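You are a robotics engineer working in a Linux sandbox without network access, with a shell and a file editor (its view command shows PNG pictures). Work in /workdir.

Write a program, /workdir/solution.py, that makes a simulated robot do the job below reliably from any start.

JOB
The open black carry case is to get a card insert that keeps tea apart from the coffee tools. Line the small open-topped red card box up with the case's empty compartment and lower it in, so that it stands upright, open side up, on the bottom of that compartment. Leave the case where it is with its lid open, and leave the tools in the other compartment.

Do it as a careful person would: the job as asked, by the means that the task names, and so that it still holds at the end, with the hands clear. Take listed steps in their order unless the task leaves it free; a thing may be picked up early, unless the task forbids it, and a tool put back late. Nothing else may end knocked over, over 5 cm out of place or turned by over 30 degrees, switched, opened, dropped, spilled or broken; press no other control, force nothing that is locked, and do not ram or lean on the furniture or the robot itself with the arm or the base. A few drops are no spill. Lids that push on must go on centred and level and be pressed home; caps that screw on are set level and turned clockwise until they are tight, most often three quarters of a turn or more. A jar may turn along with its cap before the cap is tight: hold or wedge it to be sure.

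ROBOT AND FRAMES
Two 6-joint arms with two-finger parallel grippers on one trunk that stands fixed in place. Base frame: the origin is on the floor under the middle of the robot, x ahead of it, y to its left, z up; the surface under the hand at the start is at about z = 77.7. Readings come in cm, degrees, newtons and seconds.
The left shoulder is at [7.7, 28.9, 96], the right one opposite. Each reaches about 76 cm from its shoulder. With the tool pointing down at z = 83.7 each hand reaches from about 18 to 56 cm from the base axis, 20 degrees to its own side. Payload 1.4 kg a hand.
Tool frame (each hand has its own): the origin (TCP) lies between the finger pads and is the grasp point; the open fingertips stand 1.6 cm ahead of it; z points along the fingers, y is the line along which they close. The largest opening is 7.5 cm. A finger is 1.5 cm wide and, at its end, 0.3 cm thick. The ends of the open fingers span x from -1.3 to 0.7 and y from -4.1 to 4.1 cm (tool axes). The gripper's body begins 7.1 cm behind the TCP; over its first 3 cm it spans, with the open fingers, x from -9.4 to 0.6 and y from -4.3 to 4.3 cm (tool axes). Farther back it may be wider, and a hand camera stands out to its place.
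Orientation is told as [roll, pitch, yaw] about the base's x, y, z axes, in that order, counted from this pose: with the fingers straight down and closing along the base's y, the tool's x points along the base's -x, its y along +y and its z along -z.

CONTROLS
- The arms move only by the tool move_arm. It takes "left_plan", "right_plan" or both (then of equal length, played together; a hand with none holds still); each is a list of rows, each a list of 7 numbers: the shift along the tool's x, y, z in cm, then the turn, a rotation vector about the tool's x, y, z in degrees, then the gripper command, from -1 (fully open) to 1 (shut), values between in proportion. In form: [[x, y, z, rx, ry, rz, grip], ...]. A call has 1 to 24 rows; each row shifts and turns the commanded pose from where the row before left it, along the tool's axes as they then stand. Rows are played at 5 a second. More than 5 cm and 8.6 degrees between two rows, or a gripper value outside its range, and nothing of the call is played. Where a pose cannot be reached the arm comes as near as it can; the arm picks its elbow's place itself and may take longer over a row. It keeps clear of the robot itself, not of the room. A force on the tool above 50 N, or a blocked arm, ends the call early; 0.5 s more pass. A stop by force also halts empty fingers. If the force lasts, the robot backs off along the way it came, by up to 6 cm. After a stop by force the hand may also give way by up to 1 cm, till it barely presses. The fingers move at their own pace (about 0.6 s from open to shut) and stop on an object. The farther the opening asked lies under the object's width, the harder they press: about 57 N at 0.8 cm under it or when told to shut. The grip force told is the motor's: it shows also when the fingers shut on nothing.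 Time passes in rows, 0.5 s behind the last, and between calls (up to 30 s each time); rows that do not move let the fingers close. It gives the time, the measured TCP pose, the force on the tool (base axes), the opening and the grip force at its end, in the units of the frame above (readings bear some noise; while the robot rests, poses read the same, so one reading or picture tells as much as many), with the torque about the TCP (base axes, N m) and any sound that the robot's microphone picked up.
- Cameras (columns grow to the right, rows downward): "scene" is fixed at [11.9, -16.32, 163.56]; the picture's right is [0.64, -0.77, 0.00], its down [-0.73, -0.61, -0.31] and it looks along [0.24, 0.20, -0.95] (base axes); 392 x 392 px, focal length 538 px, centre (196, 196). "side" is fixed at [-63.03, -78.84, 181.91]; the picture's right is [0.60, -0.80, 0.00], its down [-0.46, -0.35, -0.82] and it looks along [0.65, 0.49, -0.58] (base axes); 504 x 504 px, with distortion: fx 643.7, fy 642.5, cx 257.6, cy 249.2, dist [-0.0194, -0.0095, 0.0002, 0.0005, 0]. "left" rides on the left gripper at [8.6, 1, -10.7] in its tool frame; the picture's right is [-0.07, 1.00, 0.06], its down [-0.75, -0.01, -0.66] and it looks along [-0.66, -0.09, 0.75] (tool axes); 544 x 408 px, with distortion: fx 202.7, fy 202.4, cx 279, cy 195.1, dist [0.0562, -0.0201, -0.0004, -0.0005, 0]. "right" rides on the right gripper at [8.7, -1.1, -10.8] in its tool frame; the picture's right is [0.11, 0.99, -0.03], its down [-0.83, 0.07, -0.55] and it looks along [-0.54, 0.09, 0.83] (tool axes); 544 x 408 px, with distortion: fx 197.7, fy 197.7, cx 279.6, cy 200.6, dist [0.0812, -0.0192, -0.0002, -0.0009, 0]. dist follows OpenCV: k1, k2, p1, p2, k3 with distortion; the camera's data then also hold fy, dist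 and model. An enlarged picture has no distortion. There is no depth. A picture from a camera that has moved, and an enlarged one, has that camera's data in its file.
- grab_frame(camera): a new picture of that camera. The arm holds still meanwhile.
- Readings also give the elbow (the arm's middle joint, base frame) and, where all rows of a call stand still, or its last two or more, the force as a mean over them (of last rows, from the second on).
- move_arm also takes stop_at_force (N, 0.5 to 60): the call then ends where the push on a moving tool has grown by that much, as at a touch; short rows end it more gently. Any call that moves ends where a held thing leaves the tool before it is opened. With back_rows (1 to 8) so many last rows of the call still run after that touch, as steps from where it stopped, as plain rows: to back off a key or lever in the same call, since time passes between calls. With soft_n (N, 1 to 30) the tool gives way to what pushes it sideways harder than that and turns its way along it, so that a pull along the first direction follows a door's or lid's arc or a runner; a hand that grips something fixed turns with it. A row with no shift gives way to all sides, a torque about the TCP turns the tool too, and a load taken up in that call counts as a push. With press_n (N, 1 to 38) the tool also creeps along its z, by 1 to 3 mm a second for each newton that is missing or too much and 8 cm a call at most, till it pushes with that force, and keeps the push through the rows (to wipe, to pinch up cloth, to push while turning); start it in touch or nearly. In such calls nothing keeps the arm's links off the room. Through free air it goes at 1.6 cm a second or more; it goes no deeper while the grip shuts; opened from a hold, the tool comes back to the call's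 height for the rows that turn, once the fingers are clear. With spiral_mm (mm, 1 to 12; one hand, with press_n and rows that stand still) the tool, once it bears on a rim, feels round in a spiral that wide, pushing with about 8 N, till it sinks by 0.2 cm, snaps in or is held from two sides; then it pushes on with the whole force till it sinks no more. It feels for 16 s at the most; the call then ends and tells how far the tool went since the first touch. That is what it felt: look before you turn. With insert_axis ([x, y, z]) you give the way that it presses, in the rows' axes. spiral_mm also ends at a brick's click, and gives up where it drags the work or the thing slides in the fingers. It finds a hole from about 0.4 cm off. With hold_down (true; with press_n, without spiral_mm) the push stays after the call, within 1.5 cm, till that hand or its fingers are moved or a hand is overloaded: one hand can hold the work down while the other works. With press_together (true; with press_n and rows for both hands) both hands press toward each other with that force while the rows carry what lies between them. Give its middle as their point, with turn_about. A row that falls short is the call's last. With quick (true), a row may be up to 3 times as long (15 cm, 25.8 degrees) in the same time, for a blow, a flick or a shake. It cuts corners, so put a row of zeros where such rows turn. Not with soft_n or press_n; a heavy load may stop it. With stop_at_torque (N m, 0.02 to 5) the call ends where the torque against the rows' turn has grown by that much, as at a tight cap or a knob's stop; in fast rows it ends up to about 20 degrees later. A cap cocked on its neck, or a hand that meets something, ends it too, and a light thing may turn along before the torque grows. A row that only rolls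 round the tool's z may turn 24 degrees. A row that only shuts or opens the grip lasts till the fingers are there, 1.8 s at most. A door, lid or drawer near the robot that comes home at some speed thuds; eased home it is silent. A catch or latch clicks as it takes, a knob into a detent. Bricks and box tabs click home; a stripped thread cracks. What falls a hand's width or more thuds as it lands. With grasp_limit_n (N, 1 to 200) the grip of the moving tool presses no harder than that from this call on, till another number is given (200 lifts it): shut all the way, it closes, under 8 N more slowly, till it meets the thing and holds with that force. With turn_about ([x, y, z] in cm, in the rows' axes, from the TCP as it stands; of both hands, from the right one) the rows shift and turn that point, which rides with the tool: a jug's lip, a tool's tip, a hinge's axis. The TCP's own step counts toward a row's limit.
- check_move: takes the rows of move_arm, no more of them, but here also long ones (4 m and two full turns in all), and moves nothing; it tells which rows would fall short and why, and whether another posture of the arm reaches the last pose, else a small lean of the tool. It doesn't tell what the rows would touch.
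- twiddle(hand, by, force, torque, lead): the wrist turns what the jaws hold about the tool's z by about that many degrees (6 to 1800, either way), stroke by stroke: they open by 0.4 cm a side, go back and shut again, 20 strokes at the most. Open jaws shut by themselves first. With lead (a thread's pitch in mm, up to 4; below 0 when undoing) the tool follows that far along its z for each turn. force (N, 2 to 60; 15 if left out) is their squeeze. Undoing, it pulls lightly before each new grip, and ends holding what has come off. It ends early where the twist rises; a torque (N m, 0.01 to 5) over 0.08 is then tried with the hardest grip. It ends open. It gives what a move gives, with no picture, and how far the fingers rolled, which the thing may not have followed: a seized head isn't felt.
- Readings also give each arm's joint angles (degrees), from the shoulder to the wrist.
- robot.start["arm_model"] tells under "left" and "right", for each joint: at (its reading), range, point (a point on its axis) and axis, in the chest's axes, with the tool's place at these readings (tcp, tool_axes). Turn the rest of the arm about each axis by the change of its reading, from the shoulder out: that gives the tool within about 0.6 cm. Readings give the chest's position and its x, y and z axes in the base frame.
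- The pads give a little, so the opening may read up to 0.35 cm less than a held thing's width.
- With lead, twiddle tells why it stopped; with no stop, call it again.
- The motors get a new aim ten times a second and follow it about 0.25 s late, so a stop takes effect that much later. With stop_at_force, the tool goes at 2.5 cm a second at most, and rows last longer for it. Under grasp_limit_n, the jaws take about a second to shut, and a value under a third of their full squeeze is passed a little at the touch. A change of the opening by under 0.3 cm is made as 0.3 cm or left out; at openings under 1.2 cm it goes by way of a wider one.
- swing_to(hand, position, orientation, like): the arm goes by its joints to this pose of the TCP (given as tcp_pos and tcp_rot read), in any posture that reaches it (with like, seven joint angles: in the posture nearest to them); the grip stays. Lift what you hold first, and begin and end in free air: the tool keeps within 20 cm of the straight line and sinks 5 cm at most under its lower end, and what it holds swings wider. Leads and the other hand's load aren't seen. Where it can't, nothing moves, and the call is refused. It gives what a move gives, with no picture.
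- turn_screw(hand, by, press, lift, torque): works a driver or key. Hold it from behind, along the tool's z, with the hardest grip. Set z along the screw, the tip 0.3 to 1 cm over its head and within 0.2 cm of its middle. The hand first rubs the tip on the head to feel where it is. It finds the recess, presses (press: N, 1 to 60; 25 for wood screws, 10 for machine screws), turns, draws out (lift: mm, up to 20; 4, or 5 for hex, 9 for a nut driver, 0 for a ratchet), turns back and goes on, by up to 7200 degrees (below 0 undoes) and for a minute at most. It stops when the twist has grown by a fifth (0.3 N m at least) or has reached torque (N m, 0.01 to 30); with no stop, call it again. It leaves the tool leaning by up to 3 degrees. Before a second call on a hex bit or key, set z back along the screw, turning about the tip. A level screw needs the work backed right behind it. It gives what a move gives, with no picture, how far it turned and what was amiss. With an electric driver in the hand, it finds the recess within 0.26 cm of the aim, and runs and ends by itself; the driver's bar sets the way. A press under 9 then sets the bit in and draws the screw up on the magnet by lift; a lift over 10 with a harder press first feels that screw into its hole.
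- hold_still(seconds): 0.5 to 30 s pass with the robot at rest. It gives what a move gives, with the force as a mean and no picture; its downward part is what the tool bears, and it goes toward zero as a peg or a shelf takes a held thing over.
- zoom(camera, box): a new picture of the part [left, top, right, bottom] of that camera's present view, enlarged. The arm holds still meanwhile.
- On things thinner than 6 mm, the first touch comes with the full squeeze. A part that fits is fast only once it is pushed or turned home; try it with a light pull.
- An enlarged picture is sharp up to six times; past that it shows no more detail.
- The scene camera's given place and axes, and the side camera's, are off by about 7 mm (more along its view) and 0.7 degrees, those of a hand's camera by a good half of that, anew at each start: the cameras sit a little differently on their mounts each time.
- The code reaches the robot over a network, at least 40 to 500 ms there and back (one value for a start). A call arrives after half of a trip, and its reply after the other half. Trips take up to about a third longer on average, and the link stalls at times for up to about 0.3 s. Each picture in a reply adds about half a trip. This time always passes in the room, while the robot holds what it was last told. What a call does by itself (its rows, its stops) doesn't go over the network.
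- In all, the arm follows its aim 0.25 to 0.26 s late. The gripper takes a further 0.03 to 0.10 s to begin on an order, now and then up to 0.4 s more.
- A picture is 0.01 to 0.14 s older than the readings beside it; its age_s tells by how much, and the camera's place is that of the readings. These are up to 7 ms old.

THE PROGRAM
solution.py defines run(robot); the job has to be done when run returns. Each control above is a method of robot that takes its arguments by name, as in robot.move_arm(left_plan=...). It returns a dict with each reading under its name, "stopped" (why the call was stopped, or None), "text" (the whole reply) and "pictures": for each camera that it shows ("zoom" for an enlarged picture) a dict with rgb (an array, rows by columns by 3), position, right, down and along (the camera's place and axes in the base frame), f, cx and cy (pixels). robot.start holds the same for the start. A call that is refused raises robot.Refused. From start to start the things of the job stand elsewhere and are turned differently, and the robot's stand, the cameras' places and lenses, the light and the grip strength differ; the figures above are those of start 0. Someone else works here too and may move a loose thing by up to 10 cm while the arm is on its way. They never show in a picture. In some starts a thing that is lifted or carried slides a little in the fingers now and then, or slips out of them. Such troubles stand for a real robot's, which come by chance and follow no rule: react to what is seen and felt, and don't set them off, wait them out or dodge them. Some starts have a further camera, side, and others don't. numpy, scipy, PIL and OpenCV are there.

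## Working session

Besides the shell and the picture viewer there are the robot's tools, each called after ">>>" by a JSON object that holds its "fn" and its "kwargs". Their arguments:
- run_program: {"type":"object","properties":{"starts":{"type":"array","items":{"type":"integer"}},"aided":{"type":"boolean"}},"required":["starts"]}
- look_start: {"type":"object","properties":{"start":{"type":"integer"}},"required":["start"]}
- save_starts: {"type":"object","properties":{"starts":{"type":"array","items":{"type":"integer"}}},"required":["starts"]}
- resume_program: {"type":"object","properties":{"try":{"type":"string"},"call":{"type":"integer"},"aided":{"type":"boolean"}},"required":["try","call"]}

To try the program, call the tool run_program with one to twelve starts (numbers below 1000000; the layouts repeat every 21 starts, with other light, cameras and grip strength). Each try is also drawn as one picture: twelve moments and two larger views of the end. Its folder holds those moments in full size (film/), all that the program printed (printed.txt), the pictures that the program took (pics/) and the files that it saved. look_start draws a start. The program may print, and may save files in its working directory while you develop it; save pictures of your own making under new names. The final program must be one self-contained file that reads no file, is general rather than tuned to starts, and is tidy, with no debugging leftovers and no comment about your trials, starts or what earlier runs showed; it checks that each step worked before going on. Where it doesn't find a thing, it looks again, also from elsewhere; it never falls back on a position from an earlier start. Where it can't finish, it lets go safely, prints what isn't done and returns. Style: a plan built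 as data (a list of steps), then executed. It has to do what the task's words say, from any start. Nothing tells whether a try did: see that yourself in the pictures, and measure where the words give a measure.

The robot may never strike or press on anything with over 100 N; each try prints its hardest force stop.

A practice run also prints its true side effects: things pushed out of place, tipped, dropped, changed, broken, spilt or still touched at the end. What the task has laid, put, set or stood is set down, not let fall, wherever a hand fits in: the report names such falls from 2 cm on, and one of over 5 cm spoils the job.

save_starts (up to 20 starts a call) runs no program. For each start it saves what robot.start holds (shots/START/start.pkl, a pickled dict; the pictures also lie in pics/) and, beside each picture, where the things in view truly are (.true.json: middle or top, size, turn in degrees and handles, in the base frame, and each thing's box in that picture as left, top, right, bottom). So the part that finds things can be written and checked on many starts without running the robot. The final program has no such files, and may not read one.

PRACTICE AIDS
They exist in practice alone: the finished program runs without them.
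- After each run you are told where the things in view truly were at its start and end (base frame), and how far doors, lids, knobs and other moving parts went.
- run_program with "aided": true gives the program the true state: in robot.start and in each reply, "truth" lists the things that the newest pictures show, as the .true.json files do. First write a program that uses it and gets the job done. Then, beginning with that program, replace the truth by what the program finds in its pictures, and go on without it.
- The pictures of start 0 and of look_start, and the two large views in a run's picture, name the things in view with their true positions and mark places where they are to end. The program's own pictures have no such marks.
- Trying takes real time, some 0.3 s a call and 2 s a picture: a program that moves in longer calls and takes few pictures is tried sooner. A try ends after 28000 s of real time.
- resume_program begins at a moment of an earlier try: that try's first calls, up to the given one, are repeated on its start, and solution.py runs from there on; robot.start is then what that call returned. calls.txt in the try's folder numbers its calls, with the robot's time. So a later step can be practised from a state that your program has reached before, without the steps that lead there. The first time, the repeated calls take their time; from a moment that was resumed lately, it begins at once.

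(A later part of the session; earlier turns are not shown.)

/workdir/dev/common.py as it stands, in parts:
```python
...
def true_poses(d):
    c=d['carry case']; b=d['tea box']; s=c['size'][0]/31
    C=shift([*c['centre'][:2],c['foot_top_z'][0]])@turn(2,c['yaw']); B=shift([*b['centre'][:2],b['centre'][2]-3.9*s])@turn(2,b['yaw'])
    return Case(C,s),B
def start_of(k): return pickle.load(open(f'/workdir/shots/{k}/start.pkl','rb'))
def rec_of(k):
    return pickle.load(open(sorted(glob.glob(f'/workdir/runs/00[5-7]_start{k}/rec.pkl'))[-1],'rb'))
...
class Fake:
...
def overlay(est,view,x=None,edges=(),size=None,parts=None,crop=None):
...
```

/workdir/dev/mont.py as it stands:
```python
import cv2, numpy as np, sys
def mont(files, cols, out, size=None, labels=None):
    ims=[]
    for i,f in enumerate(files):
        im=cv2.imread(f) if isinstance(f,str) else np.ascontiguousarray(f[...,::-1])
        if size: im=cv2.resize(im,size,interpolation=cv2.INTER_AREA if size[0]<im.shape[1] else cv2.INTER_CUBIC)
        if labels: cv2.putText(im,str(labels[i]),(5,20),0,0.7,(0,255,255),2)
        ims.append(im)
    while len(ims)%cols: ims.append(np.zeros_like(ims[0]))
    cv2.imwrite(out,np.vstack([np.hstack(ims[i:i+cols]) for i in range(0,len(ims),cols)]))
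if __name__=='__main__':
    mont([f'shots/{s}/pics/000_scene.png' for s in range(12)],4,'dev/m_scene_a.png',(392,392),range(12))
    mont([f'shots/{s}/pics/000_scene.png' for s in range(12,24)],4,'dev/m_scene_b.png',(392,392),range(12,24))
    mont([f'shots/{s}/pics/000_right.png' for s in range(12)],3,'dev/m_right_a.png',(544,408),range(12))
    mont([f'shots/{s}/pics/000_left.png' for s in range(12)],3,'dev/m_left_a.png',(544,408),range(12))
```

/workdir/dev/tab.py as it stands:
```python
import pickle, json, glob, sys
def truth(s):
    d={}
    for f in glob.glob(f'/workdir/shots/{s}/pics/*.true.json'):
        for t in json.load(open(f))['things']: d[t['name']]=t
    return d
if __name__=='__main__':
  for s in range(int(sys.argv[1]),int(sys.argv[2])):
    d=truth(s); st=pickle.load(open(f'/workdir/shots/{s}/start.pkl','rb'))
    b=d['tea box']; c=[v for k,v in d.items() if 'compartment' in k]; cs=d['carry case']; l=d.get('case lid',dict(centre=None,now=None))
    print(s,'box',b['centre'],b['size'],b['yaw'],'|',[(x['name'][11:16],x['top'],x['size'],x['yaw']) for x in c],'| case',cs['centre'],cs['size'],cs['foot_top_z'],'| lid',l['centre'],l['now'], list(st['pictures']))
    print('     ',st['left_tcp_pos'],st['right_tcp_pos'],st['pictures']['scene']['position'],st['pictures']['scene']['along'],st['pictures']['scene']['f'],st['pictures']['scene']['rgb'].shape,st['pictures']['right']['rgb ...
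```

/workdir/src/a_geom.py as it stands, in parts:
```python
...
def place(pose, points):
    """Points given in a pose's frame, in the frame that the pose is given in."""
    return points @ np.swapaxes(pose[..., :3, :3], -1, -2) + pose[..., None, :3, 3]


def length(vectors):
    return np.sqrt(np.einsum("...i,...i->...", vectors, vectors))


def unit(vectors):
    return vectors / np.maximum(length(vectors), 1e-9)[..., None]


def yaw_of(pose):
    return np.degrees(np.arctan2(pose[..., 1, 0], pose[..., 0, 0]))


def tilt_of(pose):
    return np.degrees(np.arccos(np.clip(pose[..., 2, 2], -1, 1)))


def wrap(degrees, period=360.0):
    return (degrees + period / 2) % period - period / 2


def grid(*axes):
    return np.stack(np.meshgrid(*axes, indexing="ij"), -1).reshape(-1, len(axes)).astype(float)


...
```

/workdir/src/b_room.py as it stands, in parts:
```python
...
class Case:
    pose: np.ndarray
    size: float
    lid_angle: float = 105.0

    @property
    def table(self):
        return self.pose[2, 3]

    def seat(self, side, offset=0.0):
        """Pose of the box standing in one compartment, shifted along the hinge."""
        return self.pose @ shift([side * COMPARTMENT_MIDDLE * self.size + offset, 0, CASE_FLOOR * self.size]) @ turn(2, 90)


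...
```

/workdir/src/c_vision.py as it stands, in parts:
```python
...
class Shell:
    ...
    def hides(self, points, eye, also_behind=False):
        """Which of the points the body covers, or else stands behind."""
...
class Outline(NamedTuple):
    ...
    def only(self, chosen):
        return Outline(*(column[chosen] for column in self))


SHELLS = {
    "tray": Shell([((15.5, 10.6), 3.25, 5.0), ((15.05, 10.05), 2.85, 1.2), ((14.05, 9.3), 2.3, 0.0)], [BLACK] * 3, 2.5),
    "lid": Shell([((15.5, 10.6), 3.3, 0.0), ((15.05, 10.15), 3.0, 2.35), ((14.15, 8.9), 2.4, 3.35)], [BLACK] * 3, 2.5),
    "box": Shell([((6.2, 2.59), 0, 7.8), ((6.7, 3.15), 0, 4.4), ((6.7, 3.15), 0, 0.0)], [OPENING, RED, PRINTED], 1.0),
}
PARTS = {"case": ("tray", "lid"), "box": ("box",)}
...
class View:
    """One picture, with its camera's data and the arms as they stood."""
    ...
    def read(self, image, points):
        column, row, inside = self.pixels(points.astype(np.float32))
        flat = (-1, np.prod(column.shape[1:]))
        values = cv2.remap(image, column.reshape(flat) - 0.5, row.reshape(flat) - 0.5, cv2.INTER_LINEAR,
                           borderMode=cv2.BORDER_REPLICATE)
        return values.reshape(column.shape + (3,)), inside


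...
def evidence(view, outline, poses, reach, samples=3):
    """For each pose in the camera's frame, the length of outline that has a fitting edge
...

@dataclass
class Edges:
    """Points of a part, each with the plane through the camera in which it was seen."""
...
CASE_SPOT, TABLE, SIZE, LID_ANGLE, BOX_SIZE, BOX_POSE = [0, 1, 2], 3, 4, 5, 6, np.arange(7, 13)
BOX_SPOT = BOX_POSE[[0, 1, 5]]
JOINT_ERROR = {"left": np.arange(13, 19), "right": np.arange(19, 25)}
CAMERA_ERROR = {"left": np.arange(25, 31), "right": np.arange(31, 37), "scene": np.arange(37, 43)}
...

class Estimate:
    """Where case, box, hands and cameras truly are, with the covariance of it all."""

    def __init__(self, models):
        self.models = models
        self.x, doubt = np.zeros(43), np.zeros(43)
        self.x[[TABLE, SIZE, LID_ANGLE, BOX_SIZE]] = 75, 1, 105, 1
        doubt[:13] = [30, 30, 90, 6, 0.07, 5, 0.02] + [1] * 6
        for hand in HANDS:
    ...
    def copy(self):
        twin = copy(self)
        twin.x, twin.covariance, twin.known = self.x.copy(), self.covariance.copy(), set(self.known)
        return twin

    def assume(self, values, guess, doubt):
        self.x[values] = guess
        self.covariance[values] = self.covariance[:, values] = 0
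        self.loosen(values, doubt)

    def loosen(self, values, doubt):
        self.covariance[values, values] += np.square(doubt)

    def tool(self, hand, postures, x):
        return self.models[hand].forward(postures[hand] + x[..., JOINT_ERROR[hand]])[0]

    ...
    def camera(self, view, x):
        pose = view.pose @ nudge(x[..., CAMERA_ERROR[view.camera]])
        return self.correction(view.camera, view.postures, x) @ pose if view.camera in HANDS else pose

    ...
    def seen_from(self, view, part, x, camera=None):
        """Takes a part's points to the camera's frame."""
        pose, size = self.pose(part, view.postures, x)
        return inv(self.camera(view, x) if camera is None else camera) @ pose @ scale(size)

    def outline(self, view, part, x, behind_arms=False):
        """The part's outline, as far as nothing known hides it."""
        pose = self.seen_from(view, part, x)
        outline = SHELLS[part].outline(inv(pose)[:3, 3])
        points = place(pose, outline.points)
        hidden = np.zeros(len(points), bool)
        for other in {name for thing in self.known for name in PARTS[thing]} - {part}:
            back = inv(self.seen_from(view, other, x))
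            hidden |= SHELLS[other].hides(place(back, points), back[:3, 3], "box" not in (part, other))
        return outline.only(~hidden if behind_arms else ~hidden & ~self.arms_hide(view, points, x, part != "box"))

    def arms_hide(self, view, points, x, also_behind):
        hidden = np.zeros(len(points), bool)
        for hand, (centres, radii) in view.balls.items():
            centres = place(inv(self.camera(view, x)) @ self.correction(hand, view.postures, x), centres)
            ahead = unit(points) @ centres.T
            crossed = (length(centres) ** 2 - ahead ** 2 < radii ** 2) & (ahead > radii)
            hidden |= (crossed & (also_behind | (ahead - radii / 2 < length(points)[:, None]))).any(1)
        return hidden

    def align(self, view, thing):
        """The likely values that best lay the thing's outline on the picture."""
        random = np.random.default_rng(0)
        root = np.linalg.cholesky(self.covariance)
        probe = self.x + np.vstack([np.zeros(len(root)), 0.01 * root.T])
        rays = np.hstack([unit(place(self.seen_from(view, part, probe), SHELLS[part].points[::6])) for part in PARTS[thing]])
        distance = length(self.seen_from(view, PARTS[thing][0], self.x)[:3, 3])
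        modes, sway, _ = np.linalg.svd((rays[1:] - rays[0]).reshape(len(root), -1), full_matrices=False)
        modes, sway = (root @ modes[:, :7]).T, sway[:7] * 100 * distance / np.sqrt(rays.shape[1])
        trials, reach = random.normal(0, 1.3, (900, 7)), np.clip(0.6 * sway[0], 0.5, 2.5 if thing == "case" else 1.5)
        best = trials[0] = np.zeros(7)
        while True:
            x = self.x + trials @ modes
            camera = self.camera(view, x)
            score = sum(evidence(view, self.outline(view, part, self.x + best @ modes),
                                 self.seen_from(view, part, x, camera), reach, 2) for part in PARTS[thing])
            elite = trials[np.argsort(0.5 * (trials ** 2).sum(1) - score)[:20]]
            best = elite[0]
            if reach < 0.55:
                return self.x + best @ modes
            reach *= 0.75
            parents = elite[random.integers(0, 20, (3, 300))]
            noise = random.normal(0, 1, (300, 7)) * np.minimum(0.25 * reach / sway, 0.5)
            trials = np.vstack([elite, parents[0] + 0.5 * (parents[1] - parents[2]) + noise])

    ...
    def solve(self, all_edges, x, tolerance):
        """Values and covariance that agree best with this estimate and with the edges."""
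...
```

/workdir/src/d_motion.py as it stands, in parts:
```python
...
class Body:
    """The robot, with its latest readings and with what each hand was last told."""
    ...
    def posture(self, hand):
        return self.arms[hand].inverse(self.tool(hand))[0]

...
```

View /workdir/dev/t.png

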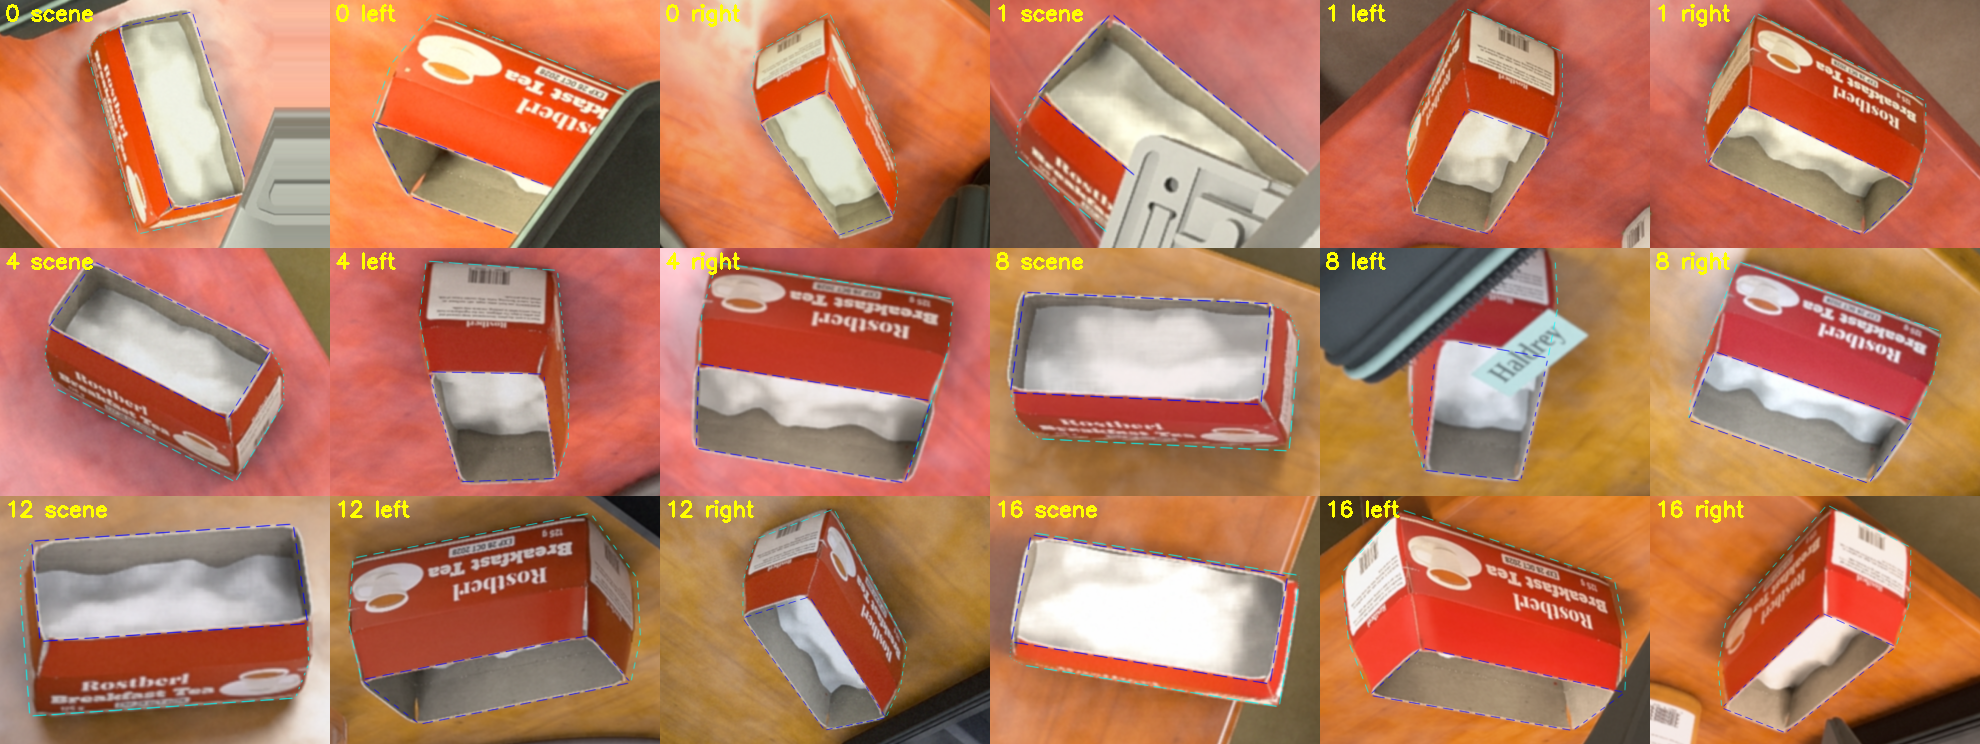

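```bash
cd /workdir && python - <<'EOF'
p='src/c_vision.py'; s=open(p).read()
s=s.replace("((6.2, 2.59), 0, 7.8), ((6.7, 3.15), 0, 4.4), ((6.7, 3.15), 0, 0.0)","((6.28, 2.62), 0, 8.05), ((6.8, 3.2), 0, 4.5), ((6.8, 3.2), 0, 0.0)")
a=s.index('@dataclass\nclass Match')
match=s[a:]; s=s[:a].rstrip()+'\n'
match=match.rstrip()+'''

    @property
    def merit(self):
        return self.seen - 0.45 * self.expected - 0.25 * self.surprise - 1


'''
s=s.replace('class Estimate:',match+'class Estimate:')
s+='''
    def observe(self, views, things):
        """Takes over what the pictures show of the things, the surest first.
        Gives the merit of what was seen, and of what was missed, for each thing."""
        before, taken = self.copy(), []
        seen, missed = dict.fromkeys(things, 0.0), dict.fromkeys(things, 0.0)
        pairs = [(view, thing) for view in views for thing in things]
        while pairs:
            matches = [self.match(*pair) for pair in pairs]
            best = np.argmax([match.merit for match in matches])
            if matches[best].merit < 0:
                for (_, thing), match in zip(pairs, matches):
                    missed[thing] += match.expected - match.seen
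                break
            taken += matches[best].edges
            self.x, self.covariance = before.solve(taken, matches[best].x, 3.5)
            seen[pairs.pop(best)[1]] += matches[best].merit
        return seen, missed

    def candidates(self, view, thing, spots):
        """The most promising of many spots (x, y, yaw) for the thing in one picture."""
        bigger = self.covariance[SIZE] / np.sqrt(self.covariance[SIZE, SIZE])
        steps = (-1.0, 0.0, 1.0) if bigger[SIZE] > 0.03 else (0.0,)
        x = np.vstack([np.tile(self.x + step * bigger, (len(spots), 1)) for step in steps])
        x[:, SPOT[thing]] = spots = np.tile(spots, (len(steps), 1))
        poses = {part: self.seen_from(view, part, x, self.camera(view, self.x)) for part in PARTS[thing]}
        first = poses[PARTS[thing][0]]
        bearings = np.round(3 * unit(np.einsum("nij,ni->nj", first[:, :3, :3], first[:, :3, 3]))) @ (1, 8, 64)
        score = np.zeros(len(x))
        for bearing in np.unique(bearings):
            alike = np.flatnonzero(bearings == bearing)
            for part in PARTS[thing]:
                outline = self.outline(view, part, x[alike[len(alike) // 2]], PARTS[thing])
                score[alike] += evidence(view, outline.only(np.s_[::2]), poses[part][alike], SEARCH_REACH[thing], 2)
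        found = []
        for _ in range(4):
            found.append(spots[score.argmax()])
            score[(length(spots[:, :2] - found[-1][:2]) < 5) & (np.abs(wrap(spots[:, 2] - found[-1][2])) < 30)] = -np.inf
        return found

    def search(self, views, thing):
        """Looks for the thing all over the table. Gives the estimate with it, and its merit."""
        step, yaws = (3.0, np.arange(0, 360, 12)) if thing == "case" else (1.5, np.arange(0, 180, 15))
        spots = grid(np.arange(24, 80, step), np.arange(-48, 48, step), yaws)
        trials = []
        for view in views:
            for spot in self.candidates(view, thing, spots):
                trial = self.copy()
                trial.known.add(thing)
                trial.assume(SPOT[thing], spot, (step, step, 8))
                match = trial.match(view, thing)
                trial.assume(SPOT[thing], match.x[SPOT[thing]], (3, 3, 8))
                trials.append((match.merit, trial))
        trials = [trial for _, trial in sorted(trials, key=lambda entry: -entry[0])[:4]]
        merits = [trial.observe(views, [thing])[0][thing] for trial in trials]
        return trials[np.argmax(merits)], max(merits)
'''
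s=s.replace("BOX_SPOT = BOX_POSE[[0, 1, 5]]\n","SPOT = {\"case\": CASE_SPOT, \"box\": BOX_POSE[[0, 1, 5]]}\nSEARCH_REACH = {\"case\": 2.8, \"box\": 1.5}\n")
s=s.replace('2.5 if thing == "case" else 1.5)','SEARCH_REACH[thing])')
a=s.index('    def outline(self, view, part, x'); b=s.index('    def arms_hide')
s=s[:a]+'''    def outline(self, view, part, x, screens=None):
        """The part's outline, as far as the given parts, or else all that is known, don't hide it."""
        pose = self.seen_from(view, part, x)
        outline = SHELLS[part].outline(inv(pose)[:3, 3])
        points = place(pose, outline.points)
        hidden = np.zeros(len(points), bool) if screens else self.arms_hide(view, points, x, part != "box")
        for other in screens or [name for thing in self.known for name in PARTS[thing]]:
            if other != part:
                back = inv(self.seen_from(view, other, x))
                hidden |= SHELLS[other].hides(place(back, points), back[:3, 3], "box" not in (part, other))
        return outline.only(~hidden)

'''+s[b:]
open(p,'w').write(s)
EOF
sed -i 's/BOX_SPOT/SPOT["box"]/' dev/v1.py
cat > dev/v3.py <<'EOF'
# survey without truth
import sys; sys.path.insert(0,'/workdir/dev')
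from common import *
from multiprocessing import Pool
mode=sys.argv[1]
def one(k):
    if mode=='rec':
        R=rec_of(k); body=Body(Fake(R['start'])); r=R['rec'][0]; body.readings=r['readings']; pics=r['pics']; T=r['truth']
    else:
        st=start_of(k); body=Body(Fake(st)); pics=[(c,st['pictures'][c]) for c in('scene','left','right')]; T=truth(k)
    est=Estimate(body.models); case,B=true_poses(T); t=time.process_time()
    views=[View(c,p,body) for c,p in pics]
    est,mc=est.search(views,'case'); t1=time.process_time()
    est.assume(BOX_POSE,0,[1,1,.1,.3,.3,1])
    est,mb=est.search(views,'box'); x=est.x
    ec=np.r_[x[:2]-case.pose[:2,3],wrap(x[2]-yaw_of(case.pose))]; eb=np.r_[x[7:9]-B[:2,3],wrap(x[12]-yaw_of(B),180)]
    bad=length(ec[:2])>2.5 or abs(ec[2])>4 or length(eb[:2])>2.5 or abs(eb[2])>5
    print(k,'case %.0f'%mc,ec,'box %.0f'%mb,eb,'table %.1f size %.3f'%(x[3]-case.table,x[4]/case.size),'%.1f+%.1fs'%(t1-t,time.process_time()-t1),'BAD'*bool(bad),flush=True)
    return [(overlay(est,v),f'{k} {v.camera}') for v in views] if bad else []
with Pool(2) as P: out=sum(P.map(one,eval(sys.argv[2]),1),[])
if out: mont([o[0] for o in out[:12]],3 if len(out)<7 else 6,'dev/t.png',(544,408) if len(out)<7 else (330,250),[o[1] for o in out[:12]])
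EOF
python dev/v3.py rec RECS
```

```text
0 case 159 [-0.66 -0.31  0.68] box 22 [-0.61 -0.09 -0.34] table 0.1 size 0.990 3.7+1.6s 
1 case 136 [-0.45  0.5  -0.28] box 35 [-0.3   0.31  1.27] table -0.5 size 1.006 3.9+1.7s 
4 case 141 [ 0.11  0.59 -0.59] box 41 [0.05 0.93 0.64] table 0.1 size 1.001 3.9+1.8s 
8 case 129 [-0.82 -0.63  0.15] box 33 [-0.9  -0.41  0.16] table -0.7 size 0.994 3.9+1.8s 
16 case 120 [0.12 0.48 0.15] box 34 [0.5  0.58 0.1 ] table 0.2 size 1.003 3.4+1.8s 
12 case 127 [-0.51 -0.1  -0.56] box 34 [-0.48 -0.12  0.05] table 0.3 size 1.007 3.7+1.9s 
19 case 138 [ 0.11  0.41 -0.06] box 42 [0.15 0.41 0.64] table -0.5 size 1.002 3.6+1.8s 
20 case 156 [ 0.28 -0.07  0.39] box 22 [ 0.18 -0.35 -0.34] table -0.9 size 1.006 3.9+1.7s 
23 case 134 [ 0.09 -0.25  0.61] box 41 [0.17 0.03 0.29] table -0.1 size 0.998 3.6+1.9s 
27 case 147 [ 0.97  0.3  -0.32] box 44 [ 1.08  0.53 -0.34] table 0.1 size 1.003 3.7+1.9s 
31 case 165 [ 0.26 -0.56 -0.36] box 25 [-0.27 -0.29 -1.61] table 0.5 size 0.995 3.6+1.7s 
35 case 168 [ 0.52  0.44 -0.26] box 23 [0.38 0.08 0.98] table -0.1 size 1.015 3.8+1.8s 
38 case 116 [ 0.74  0.21 -0.21] box 28 [ 0.48  0.3  -0.5 ] table 0.2 size 1.012 3.5+1.8s 
```

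```bash
cd /workdir && python dev/v3.py shot "range(40)"
```

```text
0 case 107 [-0.58 -0.43  0.75] box 17 [-0.57 -0.25 -0.26] table 0.1 size 0.992 3.4+1.6s 
1 case 85 [-0.16  0.49 -0.31] box 40 [0.06 0.48 1.54] table -0.1 size 1.003 3.5+1.8s 
2 case 91 [ 1.12 -0.34  0.13] box 27 [ 1.02 -0.3   0.64] table 0.1 size 1.006 3.5+1.8s 
3 case 85 [ 0.19  0.29 -0.16] box 31 [-0.05  0.08  0.31] table -1.2 size 1.012 3.5+2.1s 
4 case 108 [-0.11  0.51 -0.61] box 32 [-0.16  0.87  0.58] table 0.0 size 1.002 3.5+1.7s 
5 case 95 [-0.26 -0.26 -0.25] box 25 [-0.42 -0.36 -0.47] table -0.1 size 1.009 3.5+1.4s 
6 case 106 [-0.18  0.96  0.36] box 39 [ 0.04  1.24 -0.56] table 0.5 size 0.999 3.4+1.8s 
7 case 117 [-0.43 -0.18 -0.5 ] box 27 [-0.42 -0.08  0.78] table -0.5 size 0.995 3.4+1.6s 
9 case 97 [-0.09 -0.55 -0.44] box 39 [-0.36 -0.25 -0.43] table 0.0 size 1.004 3.4+1.8s 
8 case 106 [-0.59 -0.06  0.39] box 26 [-0.49 -0.   -0.07] table -0.1 size 1.003 3.9+1.8s 
10 case 61 [-0.51 -0.17  0.77] box 31 [-0.39  0.08  0.25] table -0.2 size 0.994 3.7+1.9s 
11 case 87 [-0.01  0.13  0.57] box 39 [0.24 0.24 0.66] table 0.3 size 1.010 3.6+1.9s 
12 case 38 [ 0.08  6.24 88.38] box 0 [ 8.35 -4.37  2.95] table -9.5 size 0.866 3.6+1.5s BAD
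13 case 116 [-0.42 -0.37  0.7 ] box 11 [-0.27  0.04  0.62] table -0.6 size 1.000 3.7+1.7s 
14 case 82 [-0.88  0.19 -0.28] box 19 [-0.75  0.35  0.71] table -0.6 size 1.004 3.7+1.8s 
15 case 63 [-1.28 -0.33 -0.26] box 28 [-1.21 -0.09 -0.63] table 0.9 size 0.994 3.7+2.2s 
16 case 58 [-0.63  0.14  0.06] box 28 [-0.22  0.1   0.51] table -0.3 size 1.009 3.6+1.9s 
17 case 84 [-0.23 -0.36  0.14] box 29 [-0.16 -0.24 -0.55] table 0.1 size 1.012 3.8+1.9s 
18 case 103 [0.33 0.61 0.6 ] box 29 [0.65 0.51 0.42] table -0.5 size 1.016 3.7+1.8s 
19 case 65 [-0.29  0.31  0.47] box 18 [-0.06  0.33  0.07] table -0.5 size 1.003 3.5+1.6s 
20 case 101 [-1.47  0.06  0.1 ] box 15 [-1.37 -0.31 -0.09] table -1.1 size 1.016 3.6+1.7s 
21 case 71 [-1.06 -0.37  1.18] box 23 [-0.89 -0.2   0.51] table -0.4 size 1.002 3.2+1.7s 
22 case 46 [ 0.39 -0.23 -0.85] box 30 [ 0.64 -0.32  0.72] table -0.7 size 0.990 3.4+1.7s 
23 case 103 [ 0.29 -0.64  0.21] box 36 [ 0.16 -0.32 -0.26] table 0.3 size 0.994 3.6+1.8s 
24 case 89 [0.5  0.13 0.91] box 22 [0.97 0.17 1.5 ] table -0.2 size 1.002 3.3+1.8s 
25 case 90 [-0.29  0.39 -0.34] box 27 [-0.21  0.87  0.93] table 0.2 size 1.000 3.5+1.8s 
26 case 105 [ 0.14 -0.55 -0.35] box 9 [ 0.17 -0.87  0.65] table -1.3 size 1.017 3.6+1.6s 
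27 case 56 [ 0.02 -0.1  -0.41] box 28 [-0.03 -0.17 -0.31] table -0.9 size 1.013 3.5+1.6s 
28 case 124 [ 1.06 -0.06 -0.35] box 39 [ 0.77 -0.09 -0.06] table -0.0 size 1.010 3.5+2.0s 
29 case 77 [-0.21 -0.03  1.11] box 11 [0.19 0.27 0.26] table -0.8 size 0.996 3.4+1.7s 
30 case 118 [ 0.41  0.37 -0.04] box 20 [0.32 0.76 0.02] table 0.2 size 1.003 3.5+1.8s 
31 case 81 [ 0.03 -0.73 -0.5 ] box 32 [-0.34 -0.49 -0.81] table 0.2 size 0.992 3.7+1.7s 
32 case 92 [0.54 0.84 0.81] box 20 [0.84 1.1  1.07] table 0.1 size 1.004 3.3+1.6s 
33 case 103 [ 0.32 -0.34 -0.21] box 14 [ 0.41 -0.18  0.88] table -0.1 size 0.996 3.4+1.5s 
34 case 97 [-0.09  0.5   1.6 ] box 20 [0.3  0.46 0.47] table -0.3 size 1.021 3.2+1.8s 
35 case 114 [ 0.22  0.62 -0.16] box 19 [0.09 0.17 0.94] table -0.4 size 1.017 3.3+1.6s 
36 case 56 [-0.81 -0.15 -0.85] box 20 [-1.22  0.17 -1.43] table 0.0 size 0.996 3.5+1.6s 
37 case 89 [-0.9  -0.49 -0.45] box 25 [-0.85 -0.4   0.07] table 0.2 size 0.999 3.2+1.7s 
39 case 118 [0.4  0.65 0.53] box 29 [0.75 0.74 0.82] table -0.4 size 1.009 3.3+1.6s 
38 case 69 [-0.17 -0.29 -0.06] box 22 [-0.23  0.13 -0.38] table 0.5 size 1.004 3.4+1.8s 
```

```bash
cd /workdir && cat > dev/v4.py <<'EOF'
# tracking through recordings
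import sys; sys.path.insert(0,'/workdir/dev')
from common import *
from multiprocessing import Pool
def one(k):
    R=rec_of(k); body=Body(Fake(R['start'])); out=[]; ims=[]
    est=Estimate(body.models); case,B=true_poses(R['rec'][0]['truth'])
    est.assume(CASE_SPOT,[*case.pose[:2,3],yaw_of(case.pose)],[2,2,4]); est.assume(BOX_POSE,[*B[:2,3],0,0,0,yaw_of(B)],[2,2,.1,.3,.3,4]); est.known={'case','box'}
    last=None
    for r in R['rec']:
        body.readings=r['readings']; tag=r['tag']; q={h:body.posture(h) for h in HANDS}
        for h in HANDS:
            if last is not None:
                d=length((q[h]-last[h])*JOINT_REACH)
                if d>.1: est.loosen(JOINT_ERROR[h],JOINT_DOUBT*min(.4+d/60,1))
        last=q; ex=r['extra']
        if ex: h=ex['hand']
        if tag=='hover' and k==4: B=true_poses(r['truth'])[1]; est.assume(SPOT['box'],[*B[:2,3],yaw_of(B)],[2,2,4])
        if tag=='lifted': est.holder,est.hold=h,inv(grip); est.assume(BOX_POSE,0,[.5,.8,.5,4,6,4])
        if tag=='left':
            Bx=before; est.holder,est.hold=None,np.eye(4); est.assume(BOX_POSE,[*Bx[:2,3],.8*est.x[SIZE],0,0,yaw_of(Bx)],[1,1,.5,2,2,4])
        views=[View(c,p,body) for c,p in r['pics']]
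        seen,missed=est.observe(views,['case','box'])
        Bx=before=est.pose('box',q,est.x)[0]; Cx=est.pose('tray',q,est.x)[0]; case,B=true_poses(r['truth']); b=r['truth']['tea box']
        e=place(inv(Cx)@Bx,np.array([[0,0,3.9*case.size]]))[0]-place(inv(case.pose),np.array([b['centre']]))[0]
        ey=wrap(yaw_of(inv(Cx)@Bx)-(b['yaw']-yaw_of(case.pose)),180)
        line='%d %-8s c%3.0f/%-3.0f b%3.0f/%-3.0f e'%(k,tag,seen['case'],missed['case'],seen['box'],missed['box'])+' %5.2f'*3%tuple(e)+' %4.1f tilt %.0f/%.0f'%(ey,tilt_of(Bx),b['tilt'])
        if ex:
            grip=inv(Bx)@est.tool(h,q,est.x); line+=' j'+'%5.1f'*6%tuple(est.x[JOINT_ERROR[h]])+' grip'+'%5.1f'*3%tuple(grip[:3,3]/est.x[SIZE])
            ims.append((overlay(est,views[0]),f'{k} {tag}'))
        if tag[:4] not in('surv','zoom','half'): out.append(line)
    return out,ims
with Pool(2) as P: res=P.map(one,eval(sys.argv[1]),1)
for o,_ in res: print('\n'.join(o))
out=[i for r in res for i in r[1] if i[1].split()[1] in sys.argv[2].split(',')]
mont([o[0] for o in out[:12]],4,'dev/t.png',(490,368),[o[1] for o in out[:12]])
EOF
time python dev/v4.py RECS[1:] over
```

```text
1 hover    c 22/0   b 21/0   e -0.15  0.23  0.00  1.5 tilt 0/0 j  0.3  0.4  0.5 -1.3 -0.1 -1.2 grip -6.2  0.3 13.2
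1 at       c 21/0   b 10/0   e -0.15  0.24 -0.01  1.4 tilt 0/0 j  0.3  0.3  0.9 -1.6  0.0 -0.9 grip -6.4  0.1  6.5
1 lifted   c 29/0   b  5/0   e -0.33  0.40 -0.07  0.2 tilt 0/1 j  0.3  0.4  0.9 -1.9 -0.3 -1.1 grip -6.6 -0.0  6.3
1 over     c100/0   b 26/0   e  0.18  0.13  0.32  0.6 tilt 1/1 j  0.1  0.1 -0.4 -0.1 -0.0 -1.1 grip -6.6  0.0  6.2
1 seated   c 93/0   b 32/0   e  0.03  0.15  0.20  0.9 tilt 2/1 j  0.2  0.1 -0.1 -1.1 -0.7 -1.0 grip -6.5  0.1  6.2
1 left     c 24/0   b 19/0   e  0.03  0.06  0.09  0.2 tilt 0/0 j  0.3  0.3  0.1 -1.5 -0.5 -0.9 grip -6.5 -0.2 12.1
1 final    c135/0   b 43/0   e  0.09  0.06  0.12  0.6 tilt 1/0
4 hover    c  6/0   b 19/0   e -0.41 -0.17  0.01  0.2 tilt 0/0 j  0.2 -0.0  0.3  0.5 -1.5  0.6 grip -5.9 -4.3 13.0
4 setback  c 55/0   b 32/0   e -0.43 -0.18 -0.00  0.2 tilt 0/0
8 hover    c 32/0   b 18/0   e  0.33  0.18  0.10 -0.2 tilt 0/0 j  0.2  0.0  2.0 -4.4  1.9  3.5 grip -6.8  0.5 15.2
8 at       c 31/0   b  9/19  e  0.33  0.17  0.09 -0.2 tilt 0/0 j  0.4  0.2  2.1 -4.8  1.9  3.0 grip -6.8  0.4  8.4
8 lifted   c 27/0   b  0/19  e -0.26 -0.64  0.35  2.0 tilt 0/4 j  0.4  0.3  2.1 -4.9  1.8  2.8 grip -6.8  0.4  8.4
8 over     c 64/0   b 15/17  e  0.12  0.12  0.79 -1.1 tilt 4/3 j  0.7 -0.2  2.0 -2.8  2.0  4.5 grip -5.8  0.3  7.8
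8 seated   c 77/0   b 15/17  e  0.09  0.09  0.72 -0.7 tilt 3/2 j  0.9  0.1  2.0 -2.9  1.6  3.7 grip -5.8  0.2  7.8
8 left     c 14/0   b 15/0   e -0.23 -0.05  0.12 -0.7 tilt 1/0 j  0.7  0.0  1.8 -2.7  1.5  3.5 grip -6.3 -0.0 15.2
8 final    c125/0   b 32/0   e  0.06  0.03  0.28 -0.3 tilt 1/0
12 hover    c 18/0   b 15/10  e  0.25 -0.10 -0.04  0.5 tilt 0/0 j  0.3 -0.2 -0.3  0.4  0.6 -1.8 grip -6.6  0.2 13.6
12 at       c 19/0   b  0/30  e  0.25 -0.09 -0.04  0.5 tilt 0/0 j  0.1 -0.1 -0.3  0.2  0.6 -2.4 grip -6.4  0.4  7.1
12 lifted   c 13/0   b  0/14  e -0.11  0.27 -0.31 -1.6 tilt 1/1 j  0.1 -0.1 -0.3  0.4  0.3 -2.5 grip -6.4  0.4  7.1
12 over     c 52/0   b 12/15  e  0.17 -0.11  0.33 -0.2 tilt 3/3 j  0.3 -0.2 -0.3  0.3  0.1 -3.2 grip -6.7  0.4  7.0
12 seated   c 55/0   b 21/17  e  0.07  0.01  0.20  0.5 tilt 3/3 j  0.3 -0.2 -0.4  0.4 -0.1 -3.0 grip -6.7  0.4  6.9
12 left     c 16/0   b 16/0   e  0.50  0.10  0.08  0.6 tilt 1/0 j  0.3 -0.3 -0.2 -0.1  0.0 -2.8 grip -6.6 -0.5 14.2
12 final    c111/0   b 33/0   e  0.15  0.09  0.16  0.3 tilt 1/0
16 hover    c 29/0   b  7/7   e  0.01  0.11  0.06  0.0 tilt 0/0 j  0.4 -0.7  0.7 -0.5 -1.6 -1.2 grip -0.1 -2.7 13.7
16 at       c 27/0   b  2/8   e  0.01  0.11  0.06  0.0 tilt 0/0 j  0.1 -0.9  0.5 -0.5 -1.5 -1.7 grip  0.2 -2.6  7.6
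16 lifted   c 32/0   b  0/6   e  0.34 -0.21  0.33 -0.6 tilt 1/4 j  0.1 -1.3  0.6  0.0 -1.1 -1.9 grip  0.2 -2.6  7.6
16 over     c 71/0   b 12/7   e -0.20  0.15  0.29 -0.1 tilt 5/4 j  0.1 -0.4 -0.8  1.5 -1.1 -2.7 grip  0.2 -2.7  7.0
16 seated   c 59/0   b 11/7   e -0.19  0.22  0.37 -0.0 tilt 5/2 j  0.3 -0.2  0.1 -0.6 -0.9 -2.4 grip  0.1 -2.8  6.7
16 left     c 30/0   b  6/0   e  0.01  0.11 -0.05  0.4 tilt 1/0 j  0.4 -0.1  0.4 -0.8 -1.0 -1.9 grip -0.4 -2.7 13.3
16 final    c113/0   b 25/0   e -0.06  0.05  0.14 -0.0 tilt 1/0
19 hover    c 15/0   b 26/0   e  0.05 -0.07  0.05  0.2 tilt 0/0 j  0.7  0.4  0.5  1.5 -0.7  1.0 grip -6.8 -0.2 13.1
19 at       c 18/0   b 10/10  e  0.03 -0.16  0.05  0.2 tilt 0/0 j  0.7  0.5  0.6  1.4 -0.7  1.1 grip -6.8 -0.5  6.6
19 lifted   c  8/0   b  0/14  e -0.16 -0.35  0.18 -0.1 tilt 1/1 j  0.6  0.5  0.6  1.4 -0.4  1.0 grip -6.8 -0.5  6.6
19 over     c 50/0   b 14/12  e  0.37  0.04  0.05 -0.2 tilt 4/3 j  0.6  0.5  0.7  0.5  0.3  0.4 grip -6.8 -0.4  6.5
19 seated   c 53/0   b 16/13  e  0.20 -0.01  0.19  1.0 tilt 3/2 j  0.9  0.4  0.5  0.7  0.7  0.1 grip -6.7 -0.4  6.4
19 left     c 14/0   b 15/0   e  0.04  0.13  0.14  0.7 tilt 1/0 j  0.9  0.6  0.6  0.3  0.1  0.3 grip -6.3  0.0 13.2
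19 final    c107/0   b 23/0   e  0.10 -0.01  0.16 -0.3 tilt 1/0
20 hover    c 41/0   b 18/0   e -0.06  0.13  0.16  0.1 tilt 0/0 j  0.3  0.3  0.7 -4.5 -1.1 -1.0 grip  7.2 -1.0 15.0
20 at       c 35/0   b 11/20  e -0.07  0.10  0.15  0.2 tilt 0/0 j  0.1  0.2  0.8 -4.4 -1.3 -1.3 grip  7.1 -0.8  8.2
20 lifted   c 25/0   b  0/19  e -0.46  0.08  0.05 -1.6 tilt 1/1 j  0.2  0.4  0.5 -4.2 -1.3 -1.5 grip  7.1 -0.8  8.2
20 over     c 99/0   b 20/0   e  0.09  0.01  0.32  0.4 tilt 2/3 j  0.7 -0.2  0.3 -1.7 -0.0 -0.5 grip  6.7 -0.4  8.3
20 seated   c 98/0   b 21/0   e -0.03  0.02  0.25  1.1 tilt 1/2 j  0.6 -0.6  1.1 -1.5 -0.8 -2.2 grip  6.7 -0.3  8.3
20 left     c 12/0   b 17/0   e -0.39 -0.05  0.05 -0.3 tilt 1/0 j  0.4 -0.4  1.3 -2.3 -0.9 -1.7 grip  6.5 -0.5 15.5
20 final    c156/0   b 17/6   e -0.01 -0.06  0.23  0.6 tilt 0/0
23 hover    c 20/0   b 15/4   e -0.33 -0.26 -0.01 -0.2 tilt 0/0 j  0.4  0.3  0.4 -4.2  1.9  1.7 grip  5.2 -0.1 13.2
23 at       c 14/0   b  5/0   e -0.32 -0.30 -0.02 -0.3 tilt 0/0 j -0.2 -0.1  1.3 -4.5  1.8  1.5 grip  5.3  0.5  6.2
23 lifted   c 19/0   b  4/0   e -0.15  0.12  0.13  1.1 tilt 2/3 j  0.1 -0.1  1.3 -5.1  1.3  0.8 grip  6.4  0.4  6.4
23 over     c 65/0   b 18/0   e -0.43  0.14  0.16 -0.8 tilt 7/6 j -0.5 -1.6  3.5 -6.5  0.8  2.7 grip  6.6  0.5  6.3
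23 seated   c 66/0   b 12/17  e -0.43  0.19  0.07  0.3 tilt 7/4 j -0.2 -1.6  3.1 -6.1  0.5  2.8 grip  6.6  0.6  6.4
23 left     c 24/0   b  8/0   e -0.38  0.11  0.89  0.7 tilt 3/0 j -0.4 -1.4  2.9 -6.2  0.7  1.8 grip  5.9  0.1 12.1
23 final    c132/0   b 35/0   e -0.15 -0.05  0.51  0.7 tilt 2/0
27 hover    c 16/0   b 21/0   e -0.18  0.15  0.08 -0.3 tilt 0/0 j  1.9  0.4 -0.9  1.1  0.4 -0.8 grip -6.5  0.1 13.7
27 at       c 10/0   b  8/20  e  0.66 -0.11  0.08  2.7 tilt 0/0 j  0.8  0.5 -1.4  0.6  0.1 -1.2 grip -5.9 -0.7  6.8
27 lifted   c  8/0   b 11/0   e -0.15 -0.14 -0.02  0.4 tilt 1/2 j  1.0  0.6 -1.2  2.0 -0.8 -1.8 grip -6.4 -1.2  6.8
27 over     c 89/0   b 30/0   e -0.07 -0.06  0.28  0.8 tilt 2/2 j  0.6  1.0 -2.9  2.9  0.1 -2.2 grip -6.6 -0.9  6.5
27 seated   c 78/0   b 33/0   e -0.10 -0.02  0.28  0.5 tilt 3/1 j  0.9  1.0 -3.2  3.8  0.2 -2.5 grip -6.6 -0.9  6.4
27 left     c 24/0   b 11/0   e -0.28 -0.14  0.25 -0.2 tilt 1/0 j  1.0  1.3 -2.9  3.2  0.2 -2.2 grip -6.2 -0.8 12.9
27 final    c150/0   b 46/0   e -0.13 -0.05  0.22 -0.2 tilt 1/0
31 hover    c 21/0   b 13/0   e -0.20 -0.27  0.04 -0.8 tilt 0/0 j  0.2 -0.6  0.2  1.1  0.7 -2.0 grip  0.3 -2.5 12.8
31 at       c 17/0   b  9/0   e -0.18 -0.26  0.04 -0.8 tilt 0/0 j  0.4 -0.9  0.1  1.8  0.8 -1.5 grip  0.5 -2.5  6.6
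31 lifted   c 18/0   b  4/0   e  0.17 -0.32  0.05 -1.6 tilt 1/2 j  0.4 -1.1  0.4  1.7  0.7 -2.0 grip  0.5 -3.0  6.7
31 over     c100/0   b 16/0   e  0.04 -0.14  0.19 -1.0 tilt 2/2 j  0.3 -0.7  1.0  0.4  1.9 -2.7 grip  0.4 -2.9  6.6
31 seated   c 93/0   b 16/0   e  0.07 -0.07  0.14  0.0 tilt 2/1 j  0.3 -0.7  1.1 -0.0  2.1 -2.8 grip  0.3 -2.9  6.5
31 left     c 39/0   b 15/0   e -0.21 -0.43  0.28 -0.3 tilt 2/0 j  0.4 -0.6  1.3 -0.1  2.0 -2.0 grip -0.3 -3.0 12.0
31 final    c143/0   b 41/0   e -0.04 -0.08  0.15  0.2 tilt 2/0
35 hover    c 27/0   b 19/0   e -0.15 -0.40 -0.04  0.8 tilt 0/0 j  0.3  1.0 -0.6  1.8 -3.3  0.7 grip -7.4 -0.5 13.2
35 at       c 24/0   b 17/0   e -0.14 -0.38 -0.04  0.9 tilt 0/0 j  0.3  1.2 -0.9  2.0 -3.3  0.8 grip -7.4 -0.5  6.3
35 lifted   c 21/0   b 10/0   e -0.00 -0.39 -0.03 -0.9 tilt 3/4 j  0.4  1.2 -0.8  2.0 -3.1  1.0 grip -6.7 -0.6  6.4
35 over     c 69/0   b 28/0   e  0.28 -0.01  0.13  0.4 tilt 3/3 j -0.2  0.9 -1.1  1.9 -3.1 -0.4 grip -6.7 -0.6  6.3
35 seated   c 64/0   b 40/0   e  0.20  0.02  0.07  1.2 tilt 3/2 j -0.3  1.0 -1.2  2.2 -3.6 -0.8 grip -6.8 -0.5  6.3
35 left     c 15/0   b 19/0   e  0.21  0.08  0.08  1.0 tilt 1/0 j -0.1  1.1 -1.1  2.1 -3.4 -0.9 grip -6.4 -0.6 13.2
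35 final    c146/0   b 30/0   e  0.21  0.05  0.11  0.2 tilt 1/0
38 hover    c 25/0   b 16/0   e  0.00  0.07  0.11  0.1 tilt 0/0 j  1.0  0.6 -0.5  0.3 -0.1  1.2 grip -6.5  0.1 12.8
38 at       c  7/2   b 10/0   e -0.01  0.06  0.11  0.0 tilt 0/0 j  1.2  0.4 -0.5  0.8  0.3  1.8 grip -6.8 -0.0  6.7
38 lifted   c 12/0   b 10/0   e  0.15 -0.04  0.10 -0.8 tilt 1/1 j  1.2  0.5 -0.5  0.5  0.2  1.7 grip -6.8 -0.1  6.6
38 over     c 53/0   b 27/0   e  0.06 -0.15  0.34  0.3 tilt 1/1 j  0.0  0.2 -0.9  0.7 -0.6  0.1 grip -6.8 -0.2  6.5
38 seated   c 44/0   b 35/0   e  0.14 -0.04  0.20  0.6 tilt 1/1 j  0.0  0.4 -0.9  0.8 -0.9  0.2 grip -6.8 -0.2  6.5
38 left     c 10/0   b 17/0   e  0.04  0.00  0.36  0.9 tilt 1/0 j  0.1  0.4 -0.8  0.7 -0.5 -0.1 grip -6.4 -0.2 12.1
38 final    c108/0   b 34/0   e  0.10  0.05  0.35  0.6 tilt 0/0
real	0m33.763s
user	1m4.478s
sys	0m0.692s
```

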